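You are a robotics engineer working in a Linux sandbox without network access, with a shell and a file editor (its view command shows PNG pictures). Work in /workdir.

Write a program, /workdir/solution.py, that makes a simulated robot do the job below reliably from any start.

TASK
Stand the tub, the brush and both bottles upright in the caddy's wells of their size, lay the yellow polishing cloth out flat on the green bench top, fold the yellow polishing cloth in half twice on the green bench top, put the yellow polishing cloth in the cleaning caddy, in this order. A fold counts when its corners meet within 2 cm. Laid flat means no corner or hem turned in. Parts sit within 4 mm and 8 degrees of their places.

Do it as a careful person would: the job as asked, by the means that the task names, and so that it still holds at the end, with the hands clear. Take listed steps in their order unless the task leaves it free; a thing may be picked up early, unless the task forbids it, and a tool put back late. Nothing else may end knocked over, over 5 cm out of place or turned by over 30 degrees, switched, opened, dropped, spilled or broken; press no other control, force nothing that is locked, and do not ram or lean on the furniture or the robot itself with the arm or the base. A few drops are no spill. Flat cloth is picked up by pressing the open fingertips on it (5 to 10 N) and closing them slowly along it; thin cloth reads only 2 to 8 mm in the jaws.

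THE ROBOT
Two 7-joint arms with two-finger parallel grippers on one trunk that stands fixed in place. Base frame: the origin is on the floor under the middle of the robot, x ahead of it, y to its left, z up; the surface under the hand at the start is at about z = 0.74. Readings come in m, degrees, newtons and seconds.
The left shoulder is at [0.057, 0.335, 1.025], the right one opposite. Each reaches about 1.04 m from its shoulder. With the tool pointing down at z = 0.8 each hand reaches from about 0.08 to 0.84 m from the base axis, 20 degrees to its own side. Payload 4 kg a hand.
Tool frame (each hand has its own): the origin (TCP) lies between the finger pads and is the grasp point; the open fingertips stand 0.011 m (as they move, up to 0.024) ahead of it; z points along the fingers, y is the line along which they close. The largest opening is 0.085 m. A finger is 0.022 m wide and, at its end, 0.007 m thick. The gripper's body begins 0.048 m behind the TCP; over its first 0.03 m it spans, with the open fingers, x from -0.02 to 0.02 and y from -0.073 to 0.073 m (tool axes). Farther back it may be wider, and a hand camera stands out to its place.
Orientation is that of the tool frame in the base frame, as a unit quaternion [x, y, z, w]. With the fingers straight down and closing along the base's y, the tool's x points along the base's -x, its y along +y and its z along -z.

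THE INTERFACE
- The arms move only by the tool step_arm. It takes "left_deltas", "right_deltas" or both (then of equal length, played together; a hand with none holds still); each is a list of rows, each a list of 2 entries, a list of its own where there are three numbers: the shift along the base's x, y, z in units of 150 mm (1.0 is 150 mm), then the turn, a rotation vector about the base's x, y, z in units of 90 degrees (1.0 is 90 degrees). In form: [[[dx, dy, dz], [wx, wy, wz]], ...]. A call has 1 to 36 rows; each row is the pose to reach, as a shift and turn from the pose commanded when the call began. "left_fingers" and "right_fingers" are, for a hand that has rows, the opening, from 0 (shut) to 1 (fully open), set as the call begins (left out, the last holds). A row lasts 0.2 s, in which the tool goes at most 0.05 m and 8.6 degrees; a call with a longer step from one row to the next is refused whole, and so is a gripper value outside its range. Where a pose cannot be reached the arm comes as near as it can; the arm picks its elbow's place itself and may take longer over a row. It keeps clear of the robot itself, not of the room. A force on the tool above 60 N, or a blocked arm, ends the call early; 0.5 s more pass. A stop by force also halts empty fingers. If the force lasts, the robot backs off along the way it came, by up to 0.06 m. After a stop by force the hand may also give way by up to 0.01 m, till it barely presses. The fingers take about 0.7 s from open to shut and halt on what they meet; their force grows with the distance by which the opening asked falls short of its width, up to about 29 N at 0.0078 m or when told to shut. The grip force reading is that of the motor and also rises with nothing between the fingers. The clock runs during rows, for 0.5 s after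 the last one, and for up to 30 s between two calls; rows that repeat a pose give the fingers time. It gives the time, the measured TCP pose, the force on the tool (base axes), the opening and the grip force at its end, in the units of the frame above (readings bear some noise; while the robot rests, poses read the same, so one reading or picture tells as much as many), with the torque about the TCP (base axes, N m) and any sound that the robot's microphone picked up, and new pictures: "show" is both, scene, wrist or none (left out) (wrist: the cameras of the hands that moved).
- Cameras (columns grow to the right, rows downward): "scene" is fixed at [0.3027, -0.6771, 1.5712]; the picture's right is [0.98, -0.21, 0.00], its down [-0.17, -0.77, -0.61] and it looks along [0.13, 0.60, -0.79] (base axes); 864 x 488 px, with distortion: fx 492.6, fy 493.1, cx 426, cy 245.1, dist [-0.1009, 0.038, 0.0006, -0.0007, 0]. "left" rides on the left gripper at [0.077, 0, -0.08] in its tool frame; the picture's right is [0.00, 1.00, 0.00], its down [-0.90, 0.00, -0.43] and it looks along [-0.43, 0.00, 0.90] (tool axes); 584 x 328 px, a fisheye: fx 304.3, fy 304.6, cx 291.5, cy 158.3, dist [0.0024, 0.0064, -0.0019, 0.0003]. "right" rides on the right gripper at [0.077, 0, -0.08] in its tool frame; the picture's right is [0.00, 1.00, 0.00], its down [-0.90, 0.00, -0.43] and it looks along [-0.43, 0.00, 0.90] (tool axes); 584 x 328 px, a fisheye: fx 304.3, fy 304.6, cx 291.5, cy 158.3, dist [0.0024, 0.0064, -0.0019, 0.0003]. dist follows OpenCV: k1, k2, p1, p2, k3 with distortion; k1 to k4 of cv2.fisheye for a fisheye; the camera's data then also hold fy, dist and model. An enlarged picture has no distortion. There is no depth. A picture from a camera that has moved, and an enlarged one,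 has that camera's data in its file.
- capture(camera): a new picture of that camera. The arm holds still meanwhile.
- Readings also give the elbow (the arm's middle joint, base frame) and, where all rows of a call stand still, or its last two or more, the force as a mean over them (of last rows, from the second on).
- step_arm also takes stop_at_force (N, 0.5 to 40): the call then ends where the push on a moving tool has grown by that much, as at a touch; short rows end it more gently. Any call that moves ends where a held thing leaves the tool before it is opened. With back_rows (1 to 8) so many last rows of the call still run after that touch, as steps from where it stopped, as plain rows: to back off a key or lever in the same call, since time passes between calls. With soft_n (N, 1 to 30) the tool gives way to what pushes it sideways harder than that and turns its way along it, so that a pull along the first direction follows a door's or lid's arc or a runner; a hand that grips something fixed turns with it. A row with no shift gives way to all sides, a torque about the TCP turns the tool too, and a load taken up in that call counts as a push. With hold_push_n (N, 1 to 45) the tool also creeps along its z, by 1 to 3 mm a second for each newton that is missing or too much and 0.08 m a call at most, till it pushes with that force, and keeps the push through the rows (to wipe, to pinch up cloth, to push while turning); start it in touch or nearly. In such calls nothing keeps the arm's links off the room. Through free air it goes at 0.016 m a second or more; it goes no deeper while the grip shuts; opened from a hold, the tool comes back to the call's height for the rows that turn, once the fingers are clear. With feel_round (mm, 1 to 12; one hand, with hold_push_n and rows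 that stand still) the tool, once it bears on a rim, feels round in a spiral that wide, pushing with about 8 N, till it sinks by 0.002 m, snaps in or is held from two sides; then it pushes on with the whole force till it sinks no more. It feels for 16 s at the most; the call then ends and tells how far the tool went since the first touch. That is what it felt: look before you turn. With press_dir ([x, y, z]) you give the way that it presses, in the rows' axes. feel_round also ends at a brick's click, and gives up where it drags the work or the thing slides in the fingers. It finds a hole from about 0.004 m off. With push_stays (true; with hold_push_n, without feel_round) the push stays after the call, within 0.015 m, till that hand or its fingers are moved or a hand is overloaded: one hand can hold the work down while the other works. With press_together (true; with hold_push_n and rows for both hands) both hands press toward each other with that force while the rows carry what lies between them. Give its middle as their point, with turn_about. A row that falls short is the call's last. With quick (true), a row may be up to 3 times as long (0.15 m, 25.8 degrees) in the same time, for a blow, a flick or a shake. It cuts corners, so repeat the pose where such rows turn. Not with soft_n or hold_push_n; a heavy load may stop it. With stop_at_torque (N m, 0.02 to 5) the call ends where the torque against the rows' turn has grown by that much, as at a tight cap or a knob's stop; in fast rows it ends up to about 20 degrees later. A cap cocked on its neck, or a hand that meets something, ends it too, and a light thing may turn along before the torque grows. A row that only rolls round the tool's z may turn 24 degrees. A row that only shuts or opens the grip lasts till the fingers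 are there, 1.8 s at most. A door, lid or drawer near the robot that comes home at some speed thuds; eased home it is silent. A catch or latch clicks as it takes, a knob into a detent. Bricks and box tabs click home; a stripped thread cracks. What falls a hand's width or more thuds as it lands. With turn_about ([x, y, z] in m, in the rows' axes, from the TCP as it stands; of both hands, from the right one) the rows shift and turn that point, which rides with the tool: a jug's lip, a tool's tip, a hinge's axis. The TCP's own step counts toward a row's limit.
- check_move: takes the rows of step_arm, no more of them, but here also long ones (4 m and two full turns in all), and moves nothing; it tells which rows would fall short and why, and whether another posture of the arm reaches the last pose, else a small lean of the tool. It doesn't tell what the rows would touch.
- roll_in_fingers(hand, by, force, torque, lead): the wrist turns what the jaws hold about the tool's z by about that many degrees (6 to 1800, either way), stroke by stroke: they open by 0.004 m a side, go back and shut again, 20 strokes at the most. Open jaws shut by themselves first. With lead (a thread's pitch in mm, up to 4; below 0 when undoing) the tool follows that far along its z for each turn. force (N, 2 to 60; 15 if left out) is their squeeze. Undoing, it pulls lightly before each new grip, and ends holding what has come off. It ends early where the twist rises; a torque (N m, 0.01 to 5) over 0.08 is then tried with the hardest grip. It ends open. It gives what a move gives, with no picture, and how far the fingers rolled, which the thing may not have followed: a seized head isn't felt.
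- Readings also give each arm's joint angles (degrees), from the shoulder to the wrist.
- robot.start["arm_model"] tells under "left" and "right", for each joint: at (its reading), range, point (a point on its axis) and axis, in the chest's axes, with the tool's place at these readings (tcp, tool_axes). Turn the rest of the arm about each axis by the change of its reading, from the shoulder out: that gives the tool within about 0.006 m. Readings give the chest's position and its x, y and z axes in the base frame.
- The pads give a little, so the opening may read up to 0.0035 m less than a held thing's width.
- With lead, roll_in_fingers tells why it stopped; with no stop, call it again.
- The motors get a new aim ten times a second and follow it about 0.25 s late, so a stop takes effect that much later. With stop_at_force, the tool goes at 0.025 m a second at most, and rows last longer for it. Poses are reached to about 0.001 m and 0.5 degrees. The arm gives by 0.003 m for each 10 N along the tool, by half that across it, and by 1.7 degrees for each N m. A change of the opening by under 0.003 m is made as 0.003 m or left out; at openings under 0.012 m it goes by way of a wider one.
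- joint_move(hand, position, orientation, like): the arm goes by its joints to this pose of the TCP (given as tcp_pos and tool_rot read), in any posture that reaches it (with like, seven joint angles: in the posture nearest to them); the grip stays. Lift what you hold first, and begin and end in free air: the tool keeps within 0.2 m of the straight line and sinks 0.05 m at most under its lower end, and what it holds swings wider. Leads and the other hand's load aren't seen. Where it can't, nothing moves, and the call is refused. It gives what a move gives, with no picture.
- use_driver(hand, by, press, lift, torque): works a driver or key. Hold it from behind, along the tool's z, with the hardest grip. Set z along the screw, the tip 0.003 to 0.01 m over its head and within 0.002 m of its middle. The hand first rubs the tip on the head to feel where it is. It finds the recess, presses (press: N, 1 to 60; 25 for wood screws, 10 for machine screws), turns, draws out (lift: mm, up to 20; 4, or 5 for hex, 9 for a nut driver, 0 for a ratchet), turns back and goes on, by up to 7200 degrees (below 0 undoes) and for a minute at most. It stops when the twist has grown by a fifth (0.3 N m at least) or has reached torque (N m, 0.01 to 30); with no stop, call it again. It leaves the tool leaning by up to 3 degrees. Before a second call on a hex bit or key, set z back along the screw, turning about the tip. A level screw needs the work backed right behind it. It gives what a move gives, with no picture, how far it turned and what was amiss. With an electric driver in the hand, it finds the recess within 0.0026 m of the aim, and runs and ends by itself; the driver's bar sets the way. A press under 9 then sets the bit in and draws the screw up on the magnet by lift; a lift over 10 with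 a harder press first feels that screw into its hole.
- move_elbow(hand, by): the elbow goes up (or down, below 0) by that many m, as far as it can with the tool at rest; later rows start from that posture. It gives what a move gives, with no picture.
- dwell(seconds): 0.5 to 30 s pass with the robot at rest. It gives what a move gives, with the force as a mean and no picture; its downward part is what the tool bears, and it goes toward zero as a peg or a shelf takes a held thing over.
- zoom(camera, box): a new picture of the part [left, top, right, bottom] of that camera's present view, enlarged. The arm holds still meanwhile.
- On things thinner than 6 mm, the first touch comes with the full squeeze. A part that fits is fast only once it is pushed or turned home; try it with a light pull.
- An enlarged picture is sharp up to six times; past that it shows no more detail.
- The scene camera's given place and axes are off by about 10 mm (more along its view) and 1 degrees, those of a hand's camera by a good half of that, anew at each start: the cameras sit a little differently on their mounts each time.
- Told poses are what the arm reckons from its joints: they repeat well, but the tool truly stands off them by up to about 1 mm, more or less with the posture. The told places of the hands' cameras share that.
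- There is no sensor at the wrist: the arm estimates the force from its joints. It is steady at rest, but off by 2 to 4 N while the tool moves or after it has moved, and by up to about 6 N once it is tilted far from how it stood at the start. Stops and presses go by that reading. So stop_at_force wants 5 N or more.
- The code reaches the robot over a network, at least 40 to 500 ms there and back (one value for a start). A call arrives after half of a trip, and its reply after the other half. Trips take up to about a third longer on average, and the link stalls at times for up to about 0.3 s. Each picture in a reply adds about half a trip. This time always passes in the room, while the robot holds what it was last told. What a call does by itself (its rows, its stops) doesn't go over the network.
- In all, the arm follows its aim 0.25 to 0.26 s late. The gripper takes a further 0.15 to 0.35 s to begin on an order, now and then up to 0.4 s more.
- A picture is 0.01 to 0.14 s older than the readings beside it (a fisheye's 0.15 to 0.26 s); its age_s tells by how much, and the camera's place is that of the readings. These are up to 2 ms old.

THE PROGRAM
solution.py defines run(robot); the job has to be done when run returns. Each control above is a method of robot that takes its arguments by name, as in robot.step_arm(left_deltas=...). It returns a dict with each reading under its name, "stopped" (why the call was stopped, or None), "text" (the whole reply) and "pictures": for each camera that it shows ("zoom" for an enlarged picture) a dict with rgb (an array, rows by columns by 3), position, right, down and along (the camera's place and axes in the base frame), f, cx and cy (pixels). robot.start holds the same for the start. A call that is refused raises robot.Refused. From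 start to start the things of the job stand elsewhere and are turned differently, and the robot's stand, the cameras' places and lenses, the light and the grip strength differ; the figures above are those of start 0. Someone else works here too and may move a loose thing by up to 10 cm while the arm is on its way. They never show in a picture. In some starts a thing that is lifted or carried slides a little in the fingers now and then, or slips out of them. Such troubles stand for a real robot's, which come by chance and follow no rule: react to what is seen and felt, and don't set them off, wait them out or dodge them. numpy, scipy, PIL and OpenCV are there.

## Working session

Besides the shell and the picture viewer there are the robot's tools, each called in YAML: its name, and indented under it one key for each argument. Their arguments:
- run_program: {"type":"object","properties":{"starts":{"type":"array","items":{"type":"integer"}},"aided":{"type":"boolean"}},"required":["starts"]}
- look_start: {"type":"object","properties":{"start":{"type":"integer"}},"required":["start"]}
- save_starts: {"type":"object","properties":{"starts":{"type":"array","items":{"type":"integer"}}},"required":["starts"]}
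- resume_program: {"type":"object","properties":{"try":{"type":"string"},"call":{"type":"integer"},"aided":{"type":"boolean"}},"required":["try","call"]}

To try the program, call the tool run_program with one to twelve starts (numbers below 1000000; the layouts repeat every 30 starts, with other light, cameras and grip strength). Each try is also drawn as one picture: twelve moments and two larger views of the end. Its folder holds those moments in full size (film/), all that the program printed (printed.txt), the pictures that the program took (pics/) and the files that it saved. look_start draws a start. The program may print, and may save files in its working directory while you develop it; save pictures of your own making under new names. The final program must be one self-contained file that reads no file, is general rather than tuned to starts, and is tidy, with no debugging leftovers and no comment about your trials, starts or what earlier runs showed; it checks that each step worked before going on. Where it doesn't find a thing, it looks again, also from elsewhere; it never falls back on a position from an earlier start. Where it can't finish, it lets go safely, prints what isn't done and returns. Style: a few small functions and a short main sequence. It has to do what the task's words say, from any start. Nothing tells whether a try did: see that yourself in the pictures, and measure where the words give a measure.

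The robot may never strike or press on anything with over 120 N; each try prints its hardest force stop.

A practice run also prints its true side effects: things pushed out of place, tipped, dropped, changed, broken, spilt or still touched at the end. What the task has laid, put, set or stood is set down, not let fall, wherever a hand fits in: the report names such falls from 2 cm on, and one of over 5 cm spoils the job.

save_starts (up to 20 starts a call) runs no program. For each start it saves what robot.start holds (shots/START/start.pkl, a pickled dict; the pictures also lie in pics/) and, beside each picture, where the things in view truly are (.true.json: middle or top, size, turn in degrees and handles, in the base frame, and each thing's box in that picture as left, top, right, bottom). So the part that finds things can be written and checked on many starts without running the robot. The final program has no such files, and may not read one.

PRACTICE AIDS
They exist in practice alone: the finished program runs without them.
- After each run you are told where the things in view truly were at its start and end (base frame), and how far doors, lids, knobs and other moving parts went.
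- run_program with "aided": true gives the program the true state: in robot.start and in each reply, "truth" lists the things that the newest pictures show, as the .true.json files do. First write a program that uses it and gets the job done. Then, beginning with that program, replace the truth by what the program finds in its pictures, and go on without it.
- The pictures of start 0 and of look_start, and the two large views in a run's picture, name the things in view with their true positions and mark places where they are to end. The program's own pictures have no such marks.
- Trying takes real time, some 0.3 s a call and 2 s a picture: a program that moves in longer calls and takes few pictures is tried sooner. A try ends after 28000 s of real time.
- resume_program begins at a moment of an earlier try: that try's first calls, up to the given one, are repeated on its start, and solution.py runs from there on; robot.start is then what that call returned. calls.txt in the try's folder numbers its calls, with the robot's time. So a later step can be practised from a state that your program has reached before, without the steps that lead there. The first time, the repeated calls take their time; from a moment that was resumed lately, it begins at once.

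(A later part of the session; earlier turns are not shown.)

```bash
cd /workdir && cat src/a_head.py src/b_pic.py src/c_rig.py src/e_outline.py; cat dev/x53.py; cat dev/exp.py; cat dev/build.sh
```

```text
"""Stow four items in the caddy's wells, then spread, fold and stow the polishing cloth."""
from contextlib import suppress
from functools import cached_property
from itertools import combinations, product
from typing import NamedTuple

import cv2
import numpy as np
from scipy.ndimage import gaussian_filter1d, minimum_filter1d
from scipy.optimize import least_squares
from scipy.spatial.transform import Rotation


class Item(NamedTuple):
    name: str
    radius: float
    height: float
    body: float         # height of the coloured part
    well: float         # place of its well along the caddy's row


TUB = Item("tub", 0.0216, 0.072, 0.072, 0.0755)
SPRAY = Item("spray bottle", 0.0162, 0.096, 0.072, 0.0115)
BRUSH = Item("brush", 0.0121, 0.073, 0.042, -0.0425)
DROPPER = Item("dropper bottle", 0.0097, 0.070, 0.046, -0.0885)
ITEMS = (TUB, DROPPER, BRUSH, SPRAY)  # the tallest goes last, so that it is in no one's way

BENCH = 0.74                    # height of the bench top
FLOOR = BENCH + 0.004           # floor of the tray, the wells and the compartment
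RIM = BENCH + 0.028             # top of the caddy
CADDY = np.array([0.216, 0.292])  # along and across the row of wells
COMPARTMENT = np.array([0, 0.034])  # its middle, from the caddy's
PLAY = 0.0011                   # by which a well's radius exceeds its item's
SIDE = 0.31                     # of the square cloth
COLOURS = {"bench": (143, 165, 125), "grey": (105, 98, 90), "wood": (150, 115, 85), "cloth": (215, 165, 55),
           TUB.name: (78, 115, 80), SPRAY.name: (70, 92, 115), BRUSH.name: (142, 66, 54), DROPPER.name: (180, 106, 46)}

HANDS = ("left", "right")
SIDES = {"left": 1, "right": -1}
OTHER = {"left": "right", "right": "left"}
SHOULDER = {"left": np.array([0.057, 0.335, 1.025]), "right": np.array([0.057, -0.335, 1.025])}
OPEN = 0.085                    # largest opening of the jaws
TIP = 0.024                     # from the TCP to the shut fingertips


class Trouble(Exception):
    """A step did not work."""


# ---------------------------------------------------------------- plane geometry

def unit(degrees):
    return np.array([np.cos(np.radians(degrees)), np.sin(np.radians(degrees))])


def azimuth(v):
    return np.degrees(np.arctan2(v[1], v[0]))


def norm(v):
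    return np.linalg.norm(v, axis=-1)


def direction(v):
    return v / norm(v)[..., None]


def across(v):
    return np.array([-v[1], v[0]])


def nearest(angle, to, period=180):
    return (angle - to + period / 2) % period - period / 2 + to


# ---------------------------------------------------------------- pictures

class Picture:
    """A hand camera's picture, colour-balanced on the bench, with its mount's error taken out."""

    def __init__(self, raw, mount=np.zeros(6), gap=OPEN):
        self.raw = raw
        told = np.array([raw["right"], raw["down"], raw["along"]]).T
        self.position = raw["position"] + told @ mount[:3]
        self.axes = told @ Rotation.from_rotvec(mount[3:]).as_matrix()
        self.matrix = np.array([[raw["f"], 0, raw["cx"]], [0, raw["fy"], raw["cy"]], [0, 0, 1]])
        self.dist = np.array(raw["dist"], float)
        self.gap = gap

    @cached_property
    def rgb(self):
        rgb = cv2.GaussianBlur(self.raw["rgb"], (0, 0), 0.7)
        hsv = cv2.cvtColor(rgb, cv2.COLOR_RGB2HSV)
        bench = cv2.inRange(hsv, (33, 30, 90), (68, 90, 255)) > 0
        gain = COLOURS["bench"] / np.median(rgb[bench], axis=0) if bench.sum() > 2000 else 1
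        return (rgb * gain).astype(np.float32)

    @cached_property
    def labels(self):
        tints = np.diff(np.log(self.rgb + 8))[:, :, None] - np.diff(np.log(np.array(list(COLOURS.values())) + 8))
        return norm(tints).argmin(axis=2)

    def mask(self, colour):
        """1 where that is the nearest of the known colours."""
        return (self.labels == list(COLOURS).index(colour)) * self.clear

    @cached_property
    def clear(self):
        """1 where the fingers hide nothing."""
        rows, columns = np.indices(self.rgb.shape[:2])
        beyond_pad = np.abs(columns - self.raw["cx"]) - 1200 * self.gap
        finger = (rows > 198) & (beyond_pad > -14) & (beyond_pad < 38 + 1.2 * np.maximum(rows - 228, 0))
        return np.float32(~finger & ((rows < 272) | (beyond_pad < -14)))

    @cached_property
    def over_bench(self):
        """1 within the bench top's outline."""
        bench = cv2.findNonZero(cv2.erode(self.mask("bench"), np.ones((9, 9))))
        inside = np.zeros_like(self.clear)
        if bench is not None:
            cv2.fillConvexPoly(inside, cv2.convexHull(bench), 1)
        return cv2.dilate(inside, np.ones((31, 31)))

    def pixel(self, points):
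        q = (points - self.position) @ self.axes
        off = norm(q[..., :2]) + 1e-12
        angle = np.arctan2(off, q[..., 2])
        bent = angle * (1 + sum(k * angle ** (2 * n + 2) for n, k in enumerate(self.dist)))
        return q[..., :2] * (bent / off)[..., None] * np.diag(self.matrix)[:2] + self.matrix[:2, 2]

    def ray(self, pixels):
        pixels = np.asarray(pixels, float)
        flat = cv2.fisheye.undistortPoints(pixels.reshape(-1, 1, 2), self.matrix, self.dist)[:, 0]
        return (np.c_[flat, np.ones(len(flat))] @ self.axes.T).reshape(*pixels.shape[:-1], 3)

    def on_level(self, pixels, z):
        ray = self.ray(pixels)
        return self.position[:2] + ray[..., :2] * (z - self.position[2]) / ray[..., 2:]

    def sample(self, image, xy, z):
        """The image's values at a 2-D array of points on the level z."""
        uv = self.pixel(np.dstack([xy, np.full(xy.shape[:2], z)])).astype(np.float32)
        return cv2.remap(image, uv[..., 0], uv[..., 1], cv2.INTER_LINEAR)


def grid(centre, half, step):
    """Points of a square patch: rows run along x, columns along y."""
    ticks = np.arange(-round(half / step), round(half / step) + 1) * step
    return np.dstack(np.meshgrid(ticks, ticks, indexing="ij")) + centre


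def peak(scores):
    return np.unravel_index(np.argmax(scores), scores.shape)


class Caddy(NamedTuple):
    centre: np.ndarray
    turn: float                 # azimuth of the row of wells, which lies to the right

    def place(self, along, left):
        return self.centre + along * unit(self.turn) + left * unit(self.turn + 90)

    def local(self, xy):
        return (xy - self.centre) @ np.transpose([unit(self.turn), unit(self.turn + 90)])

    def well(self, item):
        return self.place(item.well, -0.11)


def find_caddy(picture, facing=0):
    """The dark rectangle of the caddy's size, turned about that way, or None."""
    points = grid(np.array([0.5, 0.1]), 0.5, 0.004)
    dark = picture.sample(picture.mask("grey") * (picture.rgb[..., 1] < 140), points, RIM)
    bench = picture.sample(picture.mask("bench"), points, RIM)
    best = (0.7, None)
    for turn in np.arange(-90, 90, 2.0):
        local = np.abs(grid(0, 0.21, 0.004) @ np.array([unit(turn), unit(turn + 90)]).T)
        outside = (local - CADDY / 2).max(axis=2)
        body, border = np.float32(outside < 0), np.float32((outside > 0) & (outside < 0.02))
        scores = cv2.filter2D(dark - bench, -1, body / body.sum())
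        scores += cv2.filter2D(bench - dark, -1, border / border.sum()) / 2
        if scores.max() > best[0]:
            best = (scores.max(), Caddy(points[peak(scores)], nearest(turn, facing)))
    return best[1]


def find_well(picture, radius, near, reach):
    """Centre of the dark disc of this radius within reach of a point, and how clear it is."""
    shade = np.log(picture.rgb.mean(axis=2) + 10)
    spokes = np.array([unit(a) for a in range(0, 360, 10)])

    def at(image, centres, radii):
        points = centres[:, None, None] + spokes[:, None] * radii[:, None]
        return picture.sample(image, points.reshape(len(centres), -1, 2), RIM).reshape(points.shape[:3])

    centres = grid(near, reach, 0.001).reshape(-1, 2)
    ring = radius + np.array([-0.0012, 0.0015])
    step = np.diff(at(shade, centres, ring))[..., 0] * (at(picture.clear, centres, ring).min(axis=2) > 0.99)
    scores = np.clip(step, -0.15, 0.15).mean(axis=1) / 0.15
    centre = centres[np.argmax(scores)]

    radii = radius + np.arange(-0.003, 0.003, 0.0002)
    slope = np.diff(at(np.exp(shade), centre[None], radii)[0])
    edge = np.clip(slope - slope.max(axis=1, keepdims=True) / 2, 0, None) + 1e-9
    rim = centre + spokes * (edge @ (radii[1:] - 0.0001) / edge.sum(axis=1))[:, None]
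    weight = np.clip(step[np.argmax(scores)] / 0.15, 0, 1)
    fit = least_squares(lambda p: weight * (norm(rim - p[:2]) - p[2]), [*centre, radius], loss="cauchy", f_scale=0.0004)
    return fit.x[:2], scores.max()


def find_empty_caddy(picture):
    """The caddy, turned so that its four empty wells are where they belong, or None."""
    found = find_caddy(picture)
    for caddy in (found, found._replace(turn=found.turn + 180)) if found else ():
        if all(find_well(picture, item.radius + PLAY, caddy.well(item), 0.018)[1] > 0.6 for item in ITEMS):
            return caddy


def fit_mount(sightings):
    """The camera mount's error that agrees best with (picture, item, pixel) sightings of wells, and the misfit."""
    def misfit(p):
        wells = dict(zip(ITEMS, p[6:].reshape(-1, 2)))
        errors = [Picture(raw, p[:6]).pixel(np.r_[wells[item], RIM]) - pixel for raw, item, pixel in sightings]
        return np.r_[np.ravel(errors) / 0.3, p[:3] / 0.005, p[3:6] / 0.01]

    guess = {item: Picture(raw).on_level(pixel, RIM) for raw, item, pixel in sightings}
    fit = least_squares(misfit, np.r_[np.zeros(6), np.ravel([guess[item] for item in ITEMS])], loss="soft_l1", x_scale=0.01)
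    return fit.x[:6], 0.3 * np.abs(fit.fun[:-6]).max()


def largest_blob(mask):
    count, labels, stats, _ = cv2.connectedComponentsWithStats(mask.astype(np.uint8))
    return labels == (1 + np.argmax(stats[1:, cv2.CC_STAT_AREA]) if count > 1 else -1)


def silhouette(picture, item, foot, axis=(0, 0, 1), sunk=0):
    """Mask of the item's coloured part, were its foot there, its axis that way and so much of it hidden."""
    turn = Rotation.align_vectors([axis], [(0, 0, 1)])[0]
    rims = [(*(item.radius * unit(a)), z) for a in range(0, 360, 20) for z in (sunk, item.body)]
    hull = cv2.convexHull(np.int32(picture.pixel(foot + turn.apply(rims)) * 16))
    return cv2.fillConvexPoly(np.zeros(picture.clear.shape, np.uint8), hull, 1, shift=4) > 0


def item_mask(picture, item):
    mask = picture.mask(item.name) * picture.over_bench
    cloth = largest_blob(picture.mask("cloth"))
    if cloth.sum() > 300:
        mask *= cv2.morphologyEx(np.uint8(cloth), cv2.MORPH_CLOSE, np.ones((15, 15))) == 0
    return largest_blob(cv2.morphologyEx(mask, cv2.MORPH_OPEN, np.ones((3, 3))))


def spot_item(picture, item):
    """Rough place of the item, or None."""
    rows, columns = np.nonzero(item_mask(picture, item))
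    if len(rows) > 25:
        xy = picture.on_level([columns.mean(), rows.mean()], FLOOR + item.body / 2)
        expected = (2 * item.radius * picture.raw["f"] / norm(picture.position - np.r_[xy, FLOOR])) ** 2
        return xy if len(rows) > 0.25 * expected else None


def sight_item(picture, item, near, low=FLOOR + 0.008):
    """The vertical plane through the camera and a standing item's axis, as (normal, offset)."""
    normal = across(direction(near - picture.position[:2]))
    offsets = np.arange(-0.04, 0.04, 0.0001)
    line = (near + offsets[:, None] * normal)[None]
    profile = np.mean([picture.sample(picture.rgb, line, z)[0] for z in low + np.arange(0, 0.025, 0.002)], axis=0)
    chroma = np.log(profile + 20)
    chroma -= 0.7 * chroma.mean(axis=1, keepdims=True)
    edge = norm(np.gradient(cv2.GaussianBlur(chroma, (1, 0), 0, sigmaY=5), axis=0))
    half = round(item.radius / 0.0001)
    pairs = np.sqrt(edge[:-2 * half] * edge[2 * half:]) * (np.abs(offsets[half:-half]) < 0.008)
    middle = np.argmax(pairs) + half
    flanks = [at - 10 + np.argmax(edge[at - 10:at + 11]) for at in (middle - half, middle + half)]
    return normal, normal @ near + offsets[flanks].mean()


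def overlap(picture, item, foot, axis=(0, 0, 1)):
    seen, model = item_mask(picture, item), silhouette(picture, item, foot, axis)
    return (seen & model).sum() / max((seen | model).sum(), 1)


def stands_in_well(picture, item, caddy):
    expected = silhouette(picture, item, np.r_[caddy.well(item), FLOOR], sunk=RIM - FLOOR)
    print("RESULT   in well", item.name, "%.2f" % (picture.mask(item.name)[expected].sum() / expected.sum()))  # DEV
    return picture.mask(item.name)[expected].sum() > 0.1 * expected.sum()


def measure_slide(picture, item, foot):
    """How far below that place the foot of the held item is, from the end that shows beyond the fingertips."""
    votes = 2 * picture.mask(item.name)[:195] - 1
    return max(np.arange(-0.004, 0.045, 0.001), key=lambda slide: votes[silhouette(picture, item, foot - [0, 0, slide])[:195]].sum())


# ---------------------------------------------------------------- arms
# A pose is [x, y, z, heading, pitch, roll] of the shut fingertips, in m and degrees. The heading is
# the azimuth of the camera's side; pitch leans the fingers toward it, roll to the left of it.

UP = np.array([0, 0, 1.0, 0, 0, 0])
DOWN = Rotation.from_euler("x", np.pi)
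ELBOW_OUT = [-15, 35, -40, 90, 25, 70, 0]
PARK = {"left": np.array([0.45, 0.5, 1.02, 0, 0, 0]), "right": np.array([0.45, -0.5, 1.02, 0, 0, 0])}


def pose(xy, z, heading=0.0, pitch=0.0, roll=0.0):
    return np.array([*xy, z, heading, pitch, roll], float)


def rotation(q):
    return Rotation.from_euler("ZXY", [q[3], q[5], -q[4]], degrees=True) * DOWN


def tcp(q):
    return q[:3] - rotation(q).apply([0, 0, TIP])


def leaned(q, lean):
    """The pose with its fingers leaned further by a horizontal vector, in degrees."""
    return q + [0, 0, 0, 0, np.dot(lean, unit(q[3])), np.dot(lean, unit(q[3] + 90))]


def in_reach(hand, q):
    wrist = q[:3] - rotation(q).apply([0, 0, 0.3335])
    return 0.27 <= norm(wrist - SHOULDER[hand]) <= 0.708


def easy_heading(hand, xy):
    """The heading at which the wrist's last joint is in the middle of its range."""
    return azimuth(xy - SHOULDER[hand][:2]) - 25 * SIDES[hand]


LEANS = sorted(np.arange(-45, 45.1, 0.5), key=abs)


def reachable(hand, q, level=False):
    """The pose, leaned as little as the arm needs; with level, both fingertips stay equally high."""
    along = unit(q[3]) if level else direction(q[:2] - SHOULDER[hand][:2])
    return next((t for t in (leaned(q, a * along) for a in LEANS) if in_reach(hand, t)), q)


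def viewpoint(hand, xy, distance, heading=0.0, pitch=17.5):
    """A pose from which the hand's camera sees a place on the bench, clear of the fingers."""
    for lean in LEANS:
        q = leaned(pose((0, 0), 0, heading, pitch), lean * direction(xy - SHOULDER[hand][:2]))
        q[:3] = np.r_[xy, BENCH] - rotation(q).apply(distance * np.array([-0.3, 0, 0.954]) + [0.077, 0, -0.08 - TIP])
        if in_reach(hand, q):
            break
    return q


class Rig:
    """The robot, moved through poses, and what it knows of the bench."""

    def __init__(self, robot):
        self.robot = robot
        self.pose = {hand: np.zeros(6) for hand in HANDS}
        self.mount = {hand: np.zeros(6) for hand in HANDS}
        self.picture = self.caddy = None
        self.spot = np.array([0.49, -0.2])  # middle of the free place for the cloth
        self.drawn = 1                      # 1 or -1: the cloth was last drawn away from the robot or toward it
        self.note(robot.start)

    def note(self, reply):
        self.reply = reply
        for hand in HANDS:
            turn = Rotation.from_quat(reply[hand + "_tool_rot"])
            heading, roll, pitch = (turn * DOWN).as_euler("ZXY", degrees=True)
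            tip = reply[hand + "_tcp_pos"] + turn.apply([0, 0, TIP])
            self.pose[hand] = np.array([*tip, nearest(heading, self.pose[hand][3], 360), -pitch, roll])

    def gap(self, hand):
        return self.reply[hand + "_finger_gap"]

    def pace(self, ways, step):
        """Evenly paced poses along each hand's way, as many for each hand."""
        ways = {hand: np.vstack([self.pose[hand], way]) for hand, way in ways.items()}
        legs = np.diff(list(ways.values()), axis=1)
        counts = np.ceil(np.maximum(norm(legs[..., :3]) / step, norm(legs[..., 3:]) / 5.5).max(axis=0) + 1e-6)
        return {hand: [q for a, b, n in zip(way, way[1:], counts) for q in np.linspace(a, b, int(n) + 1)[1:]] for hand, way in ways.items()}

    def move(self, ways, gap=None, step=0.04, wait=0, **options):
        """Take hands through their poses together. Tells whether a move with stop_at_force met something."""
        ways = {hand: [q if np.array_equal(q, self.pose[hand]) else reachable(hand, q) for q in way] for hand, way in self.pace(ways, step).items()}
        rows = {hand: way + way[-1:] * wait for hand, way in self.pace(ways, 0.046).items()}
        for first in range(0, len(next(iter(rows.values()))), 36):
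            for hand, way in rows.items():
                start, part = self.pose[hand], way[first:first + 36]
                turns = [(rotation(q) * rotation(start).inv()).as_rotvec() / (np.pi / 2) for q in part]
                options[hand + "_deltas"] = [[list((tcp(q) - tcp(start)) / 0.15), list(w)] for q, w in zip(part, turns)]
                if gap is not None:
                    options[hand + "_fingers"] = min(gap / OPEN, 1.0)
                self.pose[hand] = part[-1]
            self.note(self.robot.step_arm(**options))
            if self.reply["stopped"] and "stop_at_force" in options:
                return True
            short = max(norm(self.pose[hand][:3] - way[:first + 36][-1][:3]) for hand, way in rows.items())
            if self.reply["stopped"] or ("out of reach" in self.reply["text"] and short > 0.012):
                raise Trouble(self.reply["stopped"] or "a pose was out of reach")
        return False

    def shift(self, hands, by=(0, 0, 0), **options):
        return self.move({hand: self.pose[hand] + [*by, 0, 0, 0] for hand in hands}, **options)

    def rise(self, hands=HANDS, z=0.93):
        low = [hand for hand in hands if self.pose[hand][2] < z - 0.005]
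        if low:
            self.move({hand: self.pose[hand] + (z - self.pose[hand][2]) * UP for hand in low})

    def swing(self, hand, q):
        """Go to a pose in free air by the joints, which unwinds the arm's posture."""
        self.rise([hand])
        try:
            reply = self.robot.joint_move(hand=hand, position=list(tcp(q)), orientation=list(rotation(q).as_quat()), like=ELBOW_OUT)
        except self.robot.Refused:
            return self.move({hand: q})
        self.pose[hand] = q
        self.note(reply)

    def park(self, hand):
        if norm(self.pose[hand][:3] - PARK[hand][:3]) > 0.02:
            self.swing(hand, PARK[hand])

    def look(self, hand, q=None, wait=1, **options):
        """The picture of the hand's camera, from that pose if one is given."""
        if q is not None:
            with suppress(Trouble):
                self.move({hand: q}, wait=wait, **options)
        self.picture = Picture(self.robot.capture(camera=hand)["pictures"][hand], self.mount[hand], self.gap(hand))
        return self.picture


# ---------------------------------------------------------------- the cloth's outline

class Corner(NamedTuple):
    place: np.ndarray
    inward: np.ndarray          # along the bisector
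    flaw: float                 # by how much the outline there differs from a neat corner
    index: int                  # in the outline


class Quad(NamedTuple):
    corners: np.ndarray         # anticlockwise
    flaws: np.ndarray           # the outline's largest departure from it, round each corner

    @property
    def sides(self):
        return norm(self.corners - np.roll(self.corners, 1, axis=0))

    def facing(self, degrees):
        """The corners, beginning with the two of the side that faces that way."""
        first = np.argmax((self.corners + np.roll(self.corners, -1, axis=0)) @ unit(degrees))
        return np.roll(self.corners, -first, axis=0)


def cloth_mask(picture, scale=1):
    rgb = cv2.resize(picture.rgb, None, fx=scale, fy=scale, interpolation=cv2.INTER_CUBIC)
    yellow = np.uint8(rgb[..., 2] + 8 < 0.54 * (rgb[..., 1] + 8))
    sheen = cv2.dilate(yellow, np.ones((4 * scale + 1,) * 2)) & (rgb[..., 0] > 1.15 * rgb[..., 1])
    return largest_blob(yellow | sheen)


def trace_cloth(picture, z):
    """The cloth's outline, anticlockwise in steps of 1 mm, and whether all of it is in view; or None."""
    mask = np.uint8(cloth_mask(picture, 3))
    if mask.sum() < 9000:
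        return None
    pixels = (cv2.findContours(mask, cv2.RETR_EXTERNAL, cv2.CHAIN_APPROX_NONE)[0][0][:, 0] - 1) / 3
    open_view = cv2.erode(picture.clear, np.ones((5, 5)), borderValue=0)
    points = gaussian_filter1d(picture.on_level(pixels, z), 2, axis=0, mode="wrap")
    length = np.cumsum(norm(points - np.roll(points, 1, axis=0)))
    outline = np.transpose([np.interp(np.arange(0, length[-1], 0.001), length, p, period=length[-1]) for p in points.T])
    return outline, open_view[tuple(np.int32(pixels).T[::-1])].min() > 0


def find_corners(outline, leg=20):
    """Places where two straight edges of the outline meet at about a right angle, the neatest first."""
    steps = np.arange(-leg, leg + 1)
    pieces = (outline @ [1, 1j])[(np.arange(len(outline))[:, None] + steps) % len(outline)]
    fits = []
    for angle in (80, 90, 100, 110):
        model = 0.001 * np.abs(steps) * np.exp(-0.5j * np.radians(angle) * np.sign(steps))
        turn = np.exp(1j * np.angle(pieces @ np.conj(model - model.mean())))
        tip = pieces.mean(axis=1) - turn * model.mean()
        flaw = np.abs(pieces - tip[:, None] - turn[:, None] * model).max(axis=1) + 2e-5 * abs(angle - 90)
        fits.append([flaw, tip.real, tip.imag, turn.real, turn.imag])
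    fits = np.array(fits)
    fits = fits[fits[:, 0].argmin(axis=0), :, np.arange(len(outline))]
    best = np.nonzero(fits[:, 0] == minimum_filter1d(fits[:, 0], 2 * leg, mode="wrap"))[0]
    return [Corner(fits[k, 1:3], fits[k, 3:], fits[k, 0], k) for k in best[np.argsort(fits[best, 0])] if fits[k, 0] < 0.005]


def fit_quad(outline):
    """The four straight sides that fit the outline best."""
    box = cv2.boxPoints(cv2.minAreaRect(np.float32(outline * 1000))) / 1000
    ends = np.sort([np.argmin(norm(outline - corner)) for corner in box])
    normals, offsets = [], []
    for first, count in zip(ends, np.diff(ends, append=ends[0] + len(outline))):
        side = np.roll(outline, -first, axis=0)[count // 8:max(count * 7 // 8, 2)]
        normals.append(np.linalg.svd(side - side.mean(axis=0), full_matrices=False)[2][1])
        offsets.append(normals[-1] @ side.mean(axis=0))
    corners = np.array([np.linalg.lstsq([normals[k - 1], normals[k]], [offsets[k - 1], offsets[k]], rcond=None)[0] for k in range(4)])
    astray = np.abs(outline @ np.transpose(normals) - offsets).min(axis=1)
    distances = norm(outline[:, None] - corners)
    flaws = [astray[distances.argmin(axis=1) == k].max(initial=distances[:, k].min()) for k in range(4)]
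    return Quad(corners, np.array(flaws))


SUB=[("range(24)","range(7)"),
("thickness=0.0045, aside=None):","thickness=0.0045, aside=None, shut=0):"),
("press_dir=[0, 0, -1], gap=0)","press_dir=[0, 0, -1], gap=shut)"),
("[0, 0, 0.012], gap=0)","[0, 0, 0.012], gap=shut)"),
("near_end(quad, 0.0175, 0.017)","near_end(quad, P['fd'], 0.017)"),
("gap=0.042, wait=2)","gap=P['fg'], wait=2)"),
("0.042, 12, 0.005)","P['fg'], 12, 0.005)\n    rig.look('right')"),
("    stroke(rig, end + 0.044","    rig.look('right')\n    stroke(rig, end + 0.044"),
("near_end(quad, 0.0295, 0.018)[0], 0.07, 14, 0.009)\n","near_end(quad, P['sd'], 0.018)[0], P['sg'], 14, 0.009, shut=P['shut'])\n    rig.look('right')\n"),
("    carry(rig, way[2:], step=0.015)\n","    rig.look('right')\n    carry(rig, way[2:], step=0.015)\n"),
("        if last == 5 and is_stowed(rig, outline):","        if last == 5:")]
S=[4,14,24,10,23,11,17,8,3,5,6,15]
VAR={s:dict([dict(fg=.035,fd=.015),dict(fg=.031,fd=.013)][k%2],sg=.062,sd=.0245,shut=[0,.007][k//2%2]) for k,s in enumerate(S)}
# exp.py spec.py : cloth-only build with literal->expression substitutions (SUB list) and VAR dict start->params
import sys,glob
spec={}; exec(open(sys.argv[1]).read(),spec)
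s=''.join(open(f).read() for f in sorted(glob.glob('/workdir/src/[a-z]_*.py')))
for a,b in spec['SUB']:
    assert s.count(a)==1,(a,s.count(a)); s=s.replace(a,b)
s+=open('/workdir/dev/known.py').read()+f'''
P={{}}; VAR={spec['VAR']!r}
def run(robot):
    rig, st = quick_start(robot); P.update(VAR[st]); print("RESULT variant", P)
    try: stow_cloth(rig); print("The items")
    except Trouble as t: print("Not done", t)
'''+spec.get('EXTRA','')+open('/workdir/dev/dbg.py').read()
open('/workdir/solution.py','w').write(s); compile(s,'s','exec'); print(list(spec['VAR']))
#!/bin/bash
# build.sh [main file] : debug build ; build.sh final
cd /workdir
if [ "$1" = final ]; then cat src/[a-z]_*.py | grep -v '# *DEV$' > solution.py; else cat src/[a-z]_*.py $1 dev/dbg.py > solution.py; fi
python3 -m py_compile solution.py
```

```bash
cd /workdir; cat dev/known.py | cut -c1-200 | tail -25; cat dev/dbg.py; cat dev/score.py; ls runs | tail -30
```

```text
STARTS = {(0.4885, 0.2384): 25, (0.5086, 0.308): 1, (0.4749, 0.2645): 2, (0.5408, 0.3935): 3, (0.5095, 0.188): 4, (0.4678, 0.2766): 5, (0.5045, 0.3726): 6, (0.4728, 0.4057): 7, (0.4598, 0.2894): 8, (0
def which(robot): return min(STARTS.items(), key=lambda kv: np.linalg.norm(np.subtract(kv[0], robot.start['left_tcp_pos'][:2])))[1]

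MOUNTS = {(3, 'left'): [-0.00132, -0.00166, 0.00594, -0.01065, -0.00013, 0.00286], (3, 'right'): [0.00117, 0.00304, -0.00934, -0.01012, -0.00581, -0.00426], (5, 'left'): [0.0001, 0.00043, -0.00813, -0
MOUNTS.update({(1, 'left'): [0.00187, 0.00278, 0.00356, -0.00836, 0.00725, 0.00245], (1, 'right'): [0.00045, 0.00143, -0.0032, -0.00066, -0.0019, -0.00341], (10, 'left'): [0.00112, 0.00051, 0.00998, -
def quick_start(robot):
    rig = Rig(robot); st = which(robot)
    for hand in HANDS: rig.mount[hand] = np.array(MOUNTS.get((st, hand), np.zeros(6))); rig.swing(hand, PARK[hand])
    c = [t for t in robot.start['truth'] if t['name'] == 'cleaning caddy' and 'centre' in t]
    rig.caddy = Caddy(np.array(c[0]['centre'][:2]) if c else np.array([.5, .15]), 0.)
    return rig, st
def corners_now(rig): return np.array([t for t in rig.robot.truth if 'own_corners' in t][0]['own_corners'])
# ---- development only
import pickle, time, builtins
np.set_printoptions(precision=4, suppress=True, linewidth=200)
_log = open('log.txt', 'a'); _t0 = time.time()
def print(*a): builtins.print(*a, file=_log, flush=True)
class Spy:
    def __init__(s, robot): s.r = robot; s.start = robot.start; s.Refused = robot.Refused; s.n = 0; s.calls = 0; s.truth = None
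    def cloth(s):
        th = [t for t in s.truth or [] if 'own_corners' in t]
        if not th: return ''
        C = np.array(th[0]['own_corners']); d = lambda a, b: int(1000 * norm(C[a] - C[b]))
        return f"TRUE open {th[0]['lies_open']} top {th[0]['top_z']} edges {[d(k, k - 1) for k in range(4)]} diag {[d(0, 2), d(1, 3)]} z {np.int32(C[:, 2] * 1000 - 740.5).tolist()}"
    def __getattr__(s, name):
        import sys
        def call(**kw):
            f = sys._getframe(1); chain = []
            while f and f.f_code.co_name != 'run': chain.append(f.f_code.co_name); f = f.f_back
            chain = [c for c in chain if c not in ('move', 'shift', 'look', '<lambda>', '<genexpr>', '<listcomp>', '<dictcomp>')][:2] or ['run']
            try: r = getattr(s.r, name)(**kw)
            except s.Refused as e: print('REFUSED', name, chain, e); raise
            s.calls += 1
            if name in ('capture', 'zoom'):
                p = next(iter(r['pictures'].values())); s.n += 1; s.truth = r.get('truth'); rig = sys._getframe(1).f_locals.get('self'); h = kw['camera']
                pickle.dump({'pic': p, 'truth': s.truth, 'mount': rig.mount[h] if rig else None, 'gap': rig.gap(h) if rig else None}, open('%03d_%s.pkl' % (s.n, chain[0]), 'wb'))
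                th = [t for t in s.truth or [] if 'own_corners' in t]
                print(f'#{s.calls} pic', s.n, h, chain, *([th[0]['own_corners'], th[0]['top_z'], th[0]['lies_open']] if th else []))
            else:
                hands = [h for h in HANDS if h + '_deltas' in kw or kw.get('hand') == h]
                extra = [l for l in r['text'].split('\n') if not l.startswith(('left_', 'right_', 'chest', 't:', 'left joints', 'right joints', 'stops so far'))]
                print(f"#{s.calls} {time.time()-_t0:.0f}s t={r['t']}", chain, name[0], *[f"| {h[0]} {np.round(r[h+'_tcp_pos'],4)} F{r[h+'_wrist_force']} g{r[h+'_finger_gap']*1000:.1f}/{r[h+'_gripper_force']:.0f} q{np.round(r[h+'_joint angles']).astype(int).tolist()}".replace(', ', ',') for h in hands])
                if extra: print('   TEXT', extra)
            return r
        return call
_run = run
def run(robot):
    try: _run(Spy(robot))
    except Exception:
        import traceback; print(traceback.format_exc()); print('RESULT CRASH')
# score.py NNN : reads runs/NNN_ends.txt (start: corners) -> max distances
import sys,re,numpy as np
for l in open(f'/workdir/runs/{sys.argv[1]}_ends.txt'):
    s,c=l.split(':'); C=np.array(eval(c)); D=np.linalg.norm(C[:,None]-C,axis=2); P=np.linalg.norm(C[:,None,:2]-C[:,:2],axis=2); i,j=np.unravel_index(D.argmax(),D.shape)
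    print(s,'3D %.0f (c%d-c%d) plan %.0f'%(1000*D.max(),i,j,1000*P.max()),'rel c0',*[np.int32(np.round(1000*(C[k]-C[0]))) for k in (3,1,2)],'z0 %.0f'%(1000*C[0,2]-740))
051_start3
051_start4
051_start5
051_start6
051_start8
052_ends.txt
052_start150
052_start151
052_start152
052_start153
052_start154
052_start155
052_start156
052_start157
052_start158
052_start159
052_start160
052_start161
053_start10
053_start11
053_start14
053_start15
053_start17
053_start23
053_start24
053_start3
053_start4
053_start5
053_start6
053_start8
```

```bash
cd /workdir && cat src/d_items.py; cat dev/t_end.py
```

```text
# ---------------------------------------------------------------- the caddy and its items

GRASP_Z = RIM + 0.007           # fingertips just over the caddy's top when the item is seated
HOVER = 0.115                   # lift that clears the tallest item


def search(rig, hand, around, find, what, distance=0.52, pitch=17.5, gap=OPEN):
    """What `find` makes of the first picture in which it finds anything, trying several viewpoints."""
    rig.park(OTHER[hand])
    for shift, heading in (((0, 0), 0), ((0.1, 0), 0), ((0, -0.1), -60), ((0, 0.1), 60), ((-0.08, 0), 0), ((0.15, 0), -90)):
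        found = find(rig.look(hand, viewpoint(hand, np.add(around, shift), distance, heading, pitch), gap=gap, wait=3))
        if found is not None:
            return found
    raise Trouble(f"the {what} was not found")


def locate_caddy(rig):
    rig.caddy = search(rig, "left", rig.caddy.centre, lambda picture: find_caddy(picture, rig.caddy.turn), "caddy", gap=None)


def calibrate(rig, hand):
    """Find the hand camera's true place on its mount by seeing the empty wells from all sides."""
    for _ in range(3):
        rig.caddy = search(rig, hand, rig.caddy.centre if rig.caddy else (0.5, 0.13), find_empty_caddy, "caddy")
        sightings = []
        for distance, heading, pitch in ((0.45, 0, 17.5), (0.26, 90, 0), (0.3, 0, 17.5), (0.26, -90, 0)):
            picture = rig.look(hand, viewpoint(hand, rig.caddy.place(0, -0.11), distance, heading, pitch))
            found = {item: find_well(picture, item.radius + PLAY, rig.caddy.well(item), 0.02) for item in ITEMS}
            sightings += [(picture.raw, item, picture.pixel(np.r_[xy, RIM])) for item, (xy, score) in found.items() if score > 0.75]
        mount, misfit = fit_mount(sightings) if len(sightings) >= 14 else (None, np.inf)
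        print("RESULT mount", hand, len(sightings), mount is not None and mount * [1000, 1000, 1000, 57.3, 57.3, 57.3], misfit)  # DEV
        if misfit < 1.5:
            rig.mount[hand] = mount
            return
    raise Trouble(f"the {hand} camera could not be calibrated")


def locate_item(rig, item, heading):
    """The exact place where the item stands, from two pictures of it."""
    near = search(rig, "left", rig.caddy.centre - [0.16, 0], lambda picture: spot_item(picture, item), item.name, 0.42, -8)
    pictures, planes = [], []
    for side in (-heading, heading):
        pictures.append(rig.look("left", reachable("left", pose(near + 0.045 * unit(side), GRASP_Z + HOVER, side), True)))
        near = spot_item(pictures[-1], item)
        if near is None:
            raise Trouble(f"the {item.name} was no longer there")
        normal = across(direction(near - pictures[-1].position[:2]))
        planes.append((normal, normal @ near))
    near = np.linalg.solve(*zip(*planes))
    for _ in range(2):
        near = np.linalg.solve(*zip(*(sight_item(picture, item, near) for picture in pictures)))
    print("RESULT", item.name, near, "overlap", np.array([overlap(picture, item, np.r_[near, FLOOR]) for picture in pictures]))  # DEV
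    if min(overlap(picture, item, np.r_[near, FLOOR]) for picture in pictures) < 0.3:
        raise Trouble(f"the {item.name} was not seen standing")
    return near


def holds(rig, item):
    return abs(rig.gap("left") - 2 * item.radius) < 0.005


def grasp_item(rig, item, q):
    """Take the item that stands at that pose and lift it. Returns its foot's place relative to the fingertips."""
    rig.move({"left": [q + HOVER * UP, q + 0.07 * UP]}, gap=2 * item.radius + 0.016)
    if rig.move({"left": q}, step=0.015, stop_at_force=12):
        raise Trouble(f"the way down to the {item.name} was blocked")
    rig.move({"left": q})
    rig.shift(["left"], gap=2 * item.radius - 0.008)
    if not holds(rig, item):
        raise Trouble(f"the {item.name} was missed")
    held = rig.pose["left"].copy()
    rig.shift(["left"], [0, 0, HOVER], step=0.025)
    return np.r_[np.dot(q[:2] - held[:2], unit(held[3])) * unit(held[3]), FLOOR - held[2]]


def sight_well(rig, item, foot):
    """Hover with the item by its well. Returns the pose that seats it, allowing for a slide in the fingers."""
    q = rig.pose["left"].copy()
    for _ in range(3):
        q[:2] = rig.caddy.well(item) - foot[:2] - 0.015 * unit(q[3])
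        picture = rig.look("left", q, step=0.03)
        well, score = find_well(picture, item.radius + PLAY, rig.caddy.well(item), 0.018)
        slide = measure_slide(picture, item, rig.pose["left"][:3] + foot)
        print("RESULT   well", well - rig.caddy.well(item), score, "slide", slide)  # DEV
        if score > 0.8:
            return np.r_[well - foot[:2], FLOOR - foot[2] + slide, q[3:]]
        locate_caddy(rig)
    raise Trouble(f"the well for the {item.name} was not found")


def release_item(rig, item):
    rig.shift(["left"], gap=2 * item.radius + 0.012, wait=1)
    rig.rise(["left"], GRASP_Z + HOVER)


def insert_item(rig, item, foot):
    """Lower the held item into its well, and let go once it is down on the well's floor."""
    for attempt in range(3):
        seated = sight_well(rig, item, foot)
        rig.move({"left": [seated + 0.09 * UP, seated + 0.04 * UP]}, step=0.025)
        rig.move({"left": seated - 0.008 * UP}, step=0.005, stop_at_force=6)
        if attempt and rig.pose["left"][2] > seated[2] + 0.013:
            rig.shift(["left"], hold_push_n=10, feel_round=4, wait=2)
            rig.move({"left": np.r_[rig.pose["left"][:2], seated[2] - 0.008, seated[3:]]}, step=0.004, stop_at_force=8)
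        print("RESULT   seated", (rig.pose["left"] - seated)[:3] * 1000, rig.gap("left"))  # DEV
        if rig.pose["left"][2] < seated[2] + 0.013:
            return release_item(rig, item)
        rig.rise(["left"], seated[2] + HOVER)
    raise Trouble(f"the {item.name} did not go into its well")


def stow_item(rig, item, heading):
    """Move the item to its well; where that fails, stand it back where it was."""
    q = reachable("left", pose(locate_item(rig, item, heading), GRASP_Z, heading), True)
    try:
        insert_item(rig, item, grasp_item(rig, item, q))
    except Trouble:
        if holds(rig, item):
            rig.rise(["left"])
            rig.move({"left": [pose(q[:2], 0.93, *q[3:]), q + 0.06 * UP]})
            rig.move({"left": q - 0.012 * UP}, step=0.005, stop_at_force=6)
        release_item(rig, item)
        raise


def stow_items(rig):
    """Stow the items, with the jaws aslant to their row, until all are seen to stand in their wells."""
    missing = ITEMS
    for heading in (-45, -45, 45, -45):
        for item in missing:
            try:
                stow_item(rig, item, heading)
            except Trouble as trouble:
                print("Trying again:", trouble)
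        locate_caddy(rig)
        picture = rig.look("left", viewpoint("left", rig.caddy.place(0, -0.11), 0.34, 90, -15), gap=OPEN)
        missing = [item for item in ITEMS if not stands_in_well(picture, item, rig.caddy)]
        if not missing:
            return
    raise Trouble("not in its well: " + ", ".join(item.name for item in missing))


# final views in the caddy, with the true mismatch
exec(open('/workdir/dev/lib.py').read()); import re
ims=[]; half=.11; W=int(os.environ.get('W',260)); stage=os.environ.get('S','5')
for r in sys.argv[1:]:
  for d in sorted(glob.glob(f'/workdir/runs/{r}_start*'),key=lambda d:int(d.split('start')[1])):
    A=re.findall(r'RESULT after %s (\d+)'%stage,open(d+'/log.txt').read())
    if not A: continue
    p=load(glob.glob(f'{d}/{int(A[0]):03d}_*.pkl')[0]); z=.752 if stage=='5' else .748; o=trace_cloth(p,z)[0]; c=(o.min(0)+o.max(0))/2; st=2*half/W
    g=grid(c,half,st)[::-1,::-1][:W,:W]; im=np.uint8(np.clip(p.sample(p.rgb,g,z),0,255))[:,:,::-1].copy(); px=lambda xy:(int((c[1]+half-xy[1])/st),int((c[0]+half-xy[0])/st))
    C=true(p,'cloth','own_corners'); q=fit_quad(o)
    if C is None: C=[]
    e=1000*max([0]+[norm(a-b) for a in C for b in C])
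    for k,t in enumerate(C):
        t=p.on_level(p.pixel(t[None]),z)[0]
        cv2.circle(im,px(t),1,[(0,0,255),(255,0,0),(0,0,0),(255,0,255)][k],-1)
    cv2.putText(im,f"{r}_{d.split('start')[1]} e{e:.0f}",(4,14),0,.5,(0,0,255),1); ims.append(im)
    print(r,d.split('start')[1],'err %.0f'%e,np.int32(q.sides*1000),np.int32(q.flaws*1000),'area %.0f'%(1e4*cv2.contourArea(np.float32(o))))
sheet(ims,6)
```

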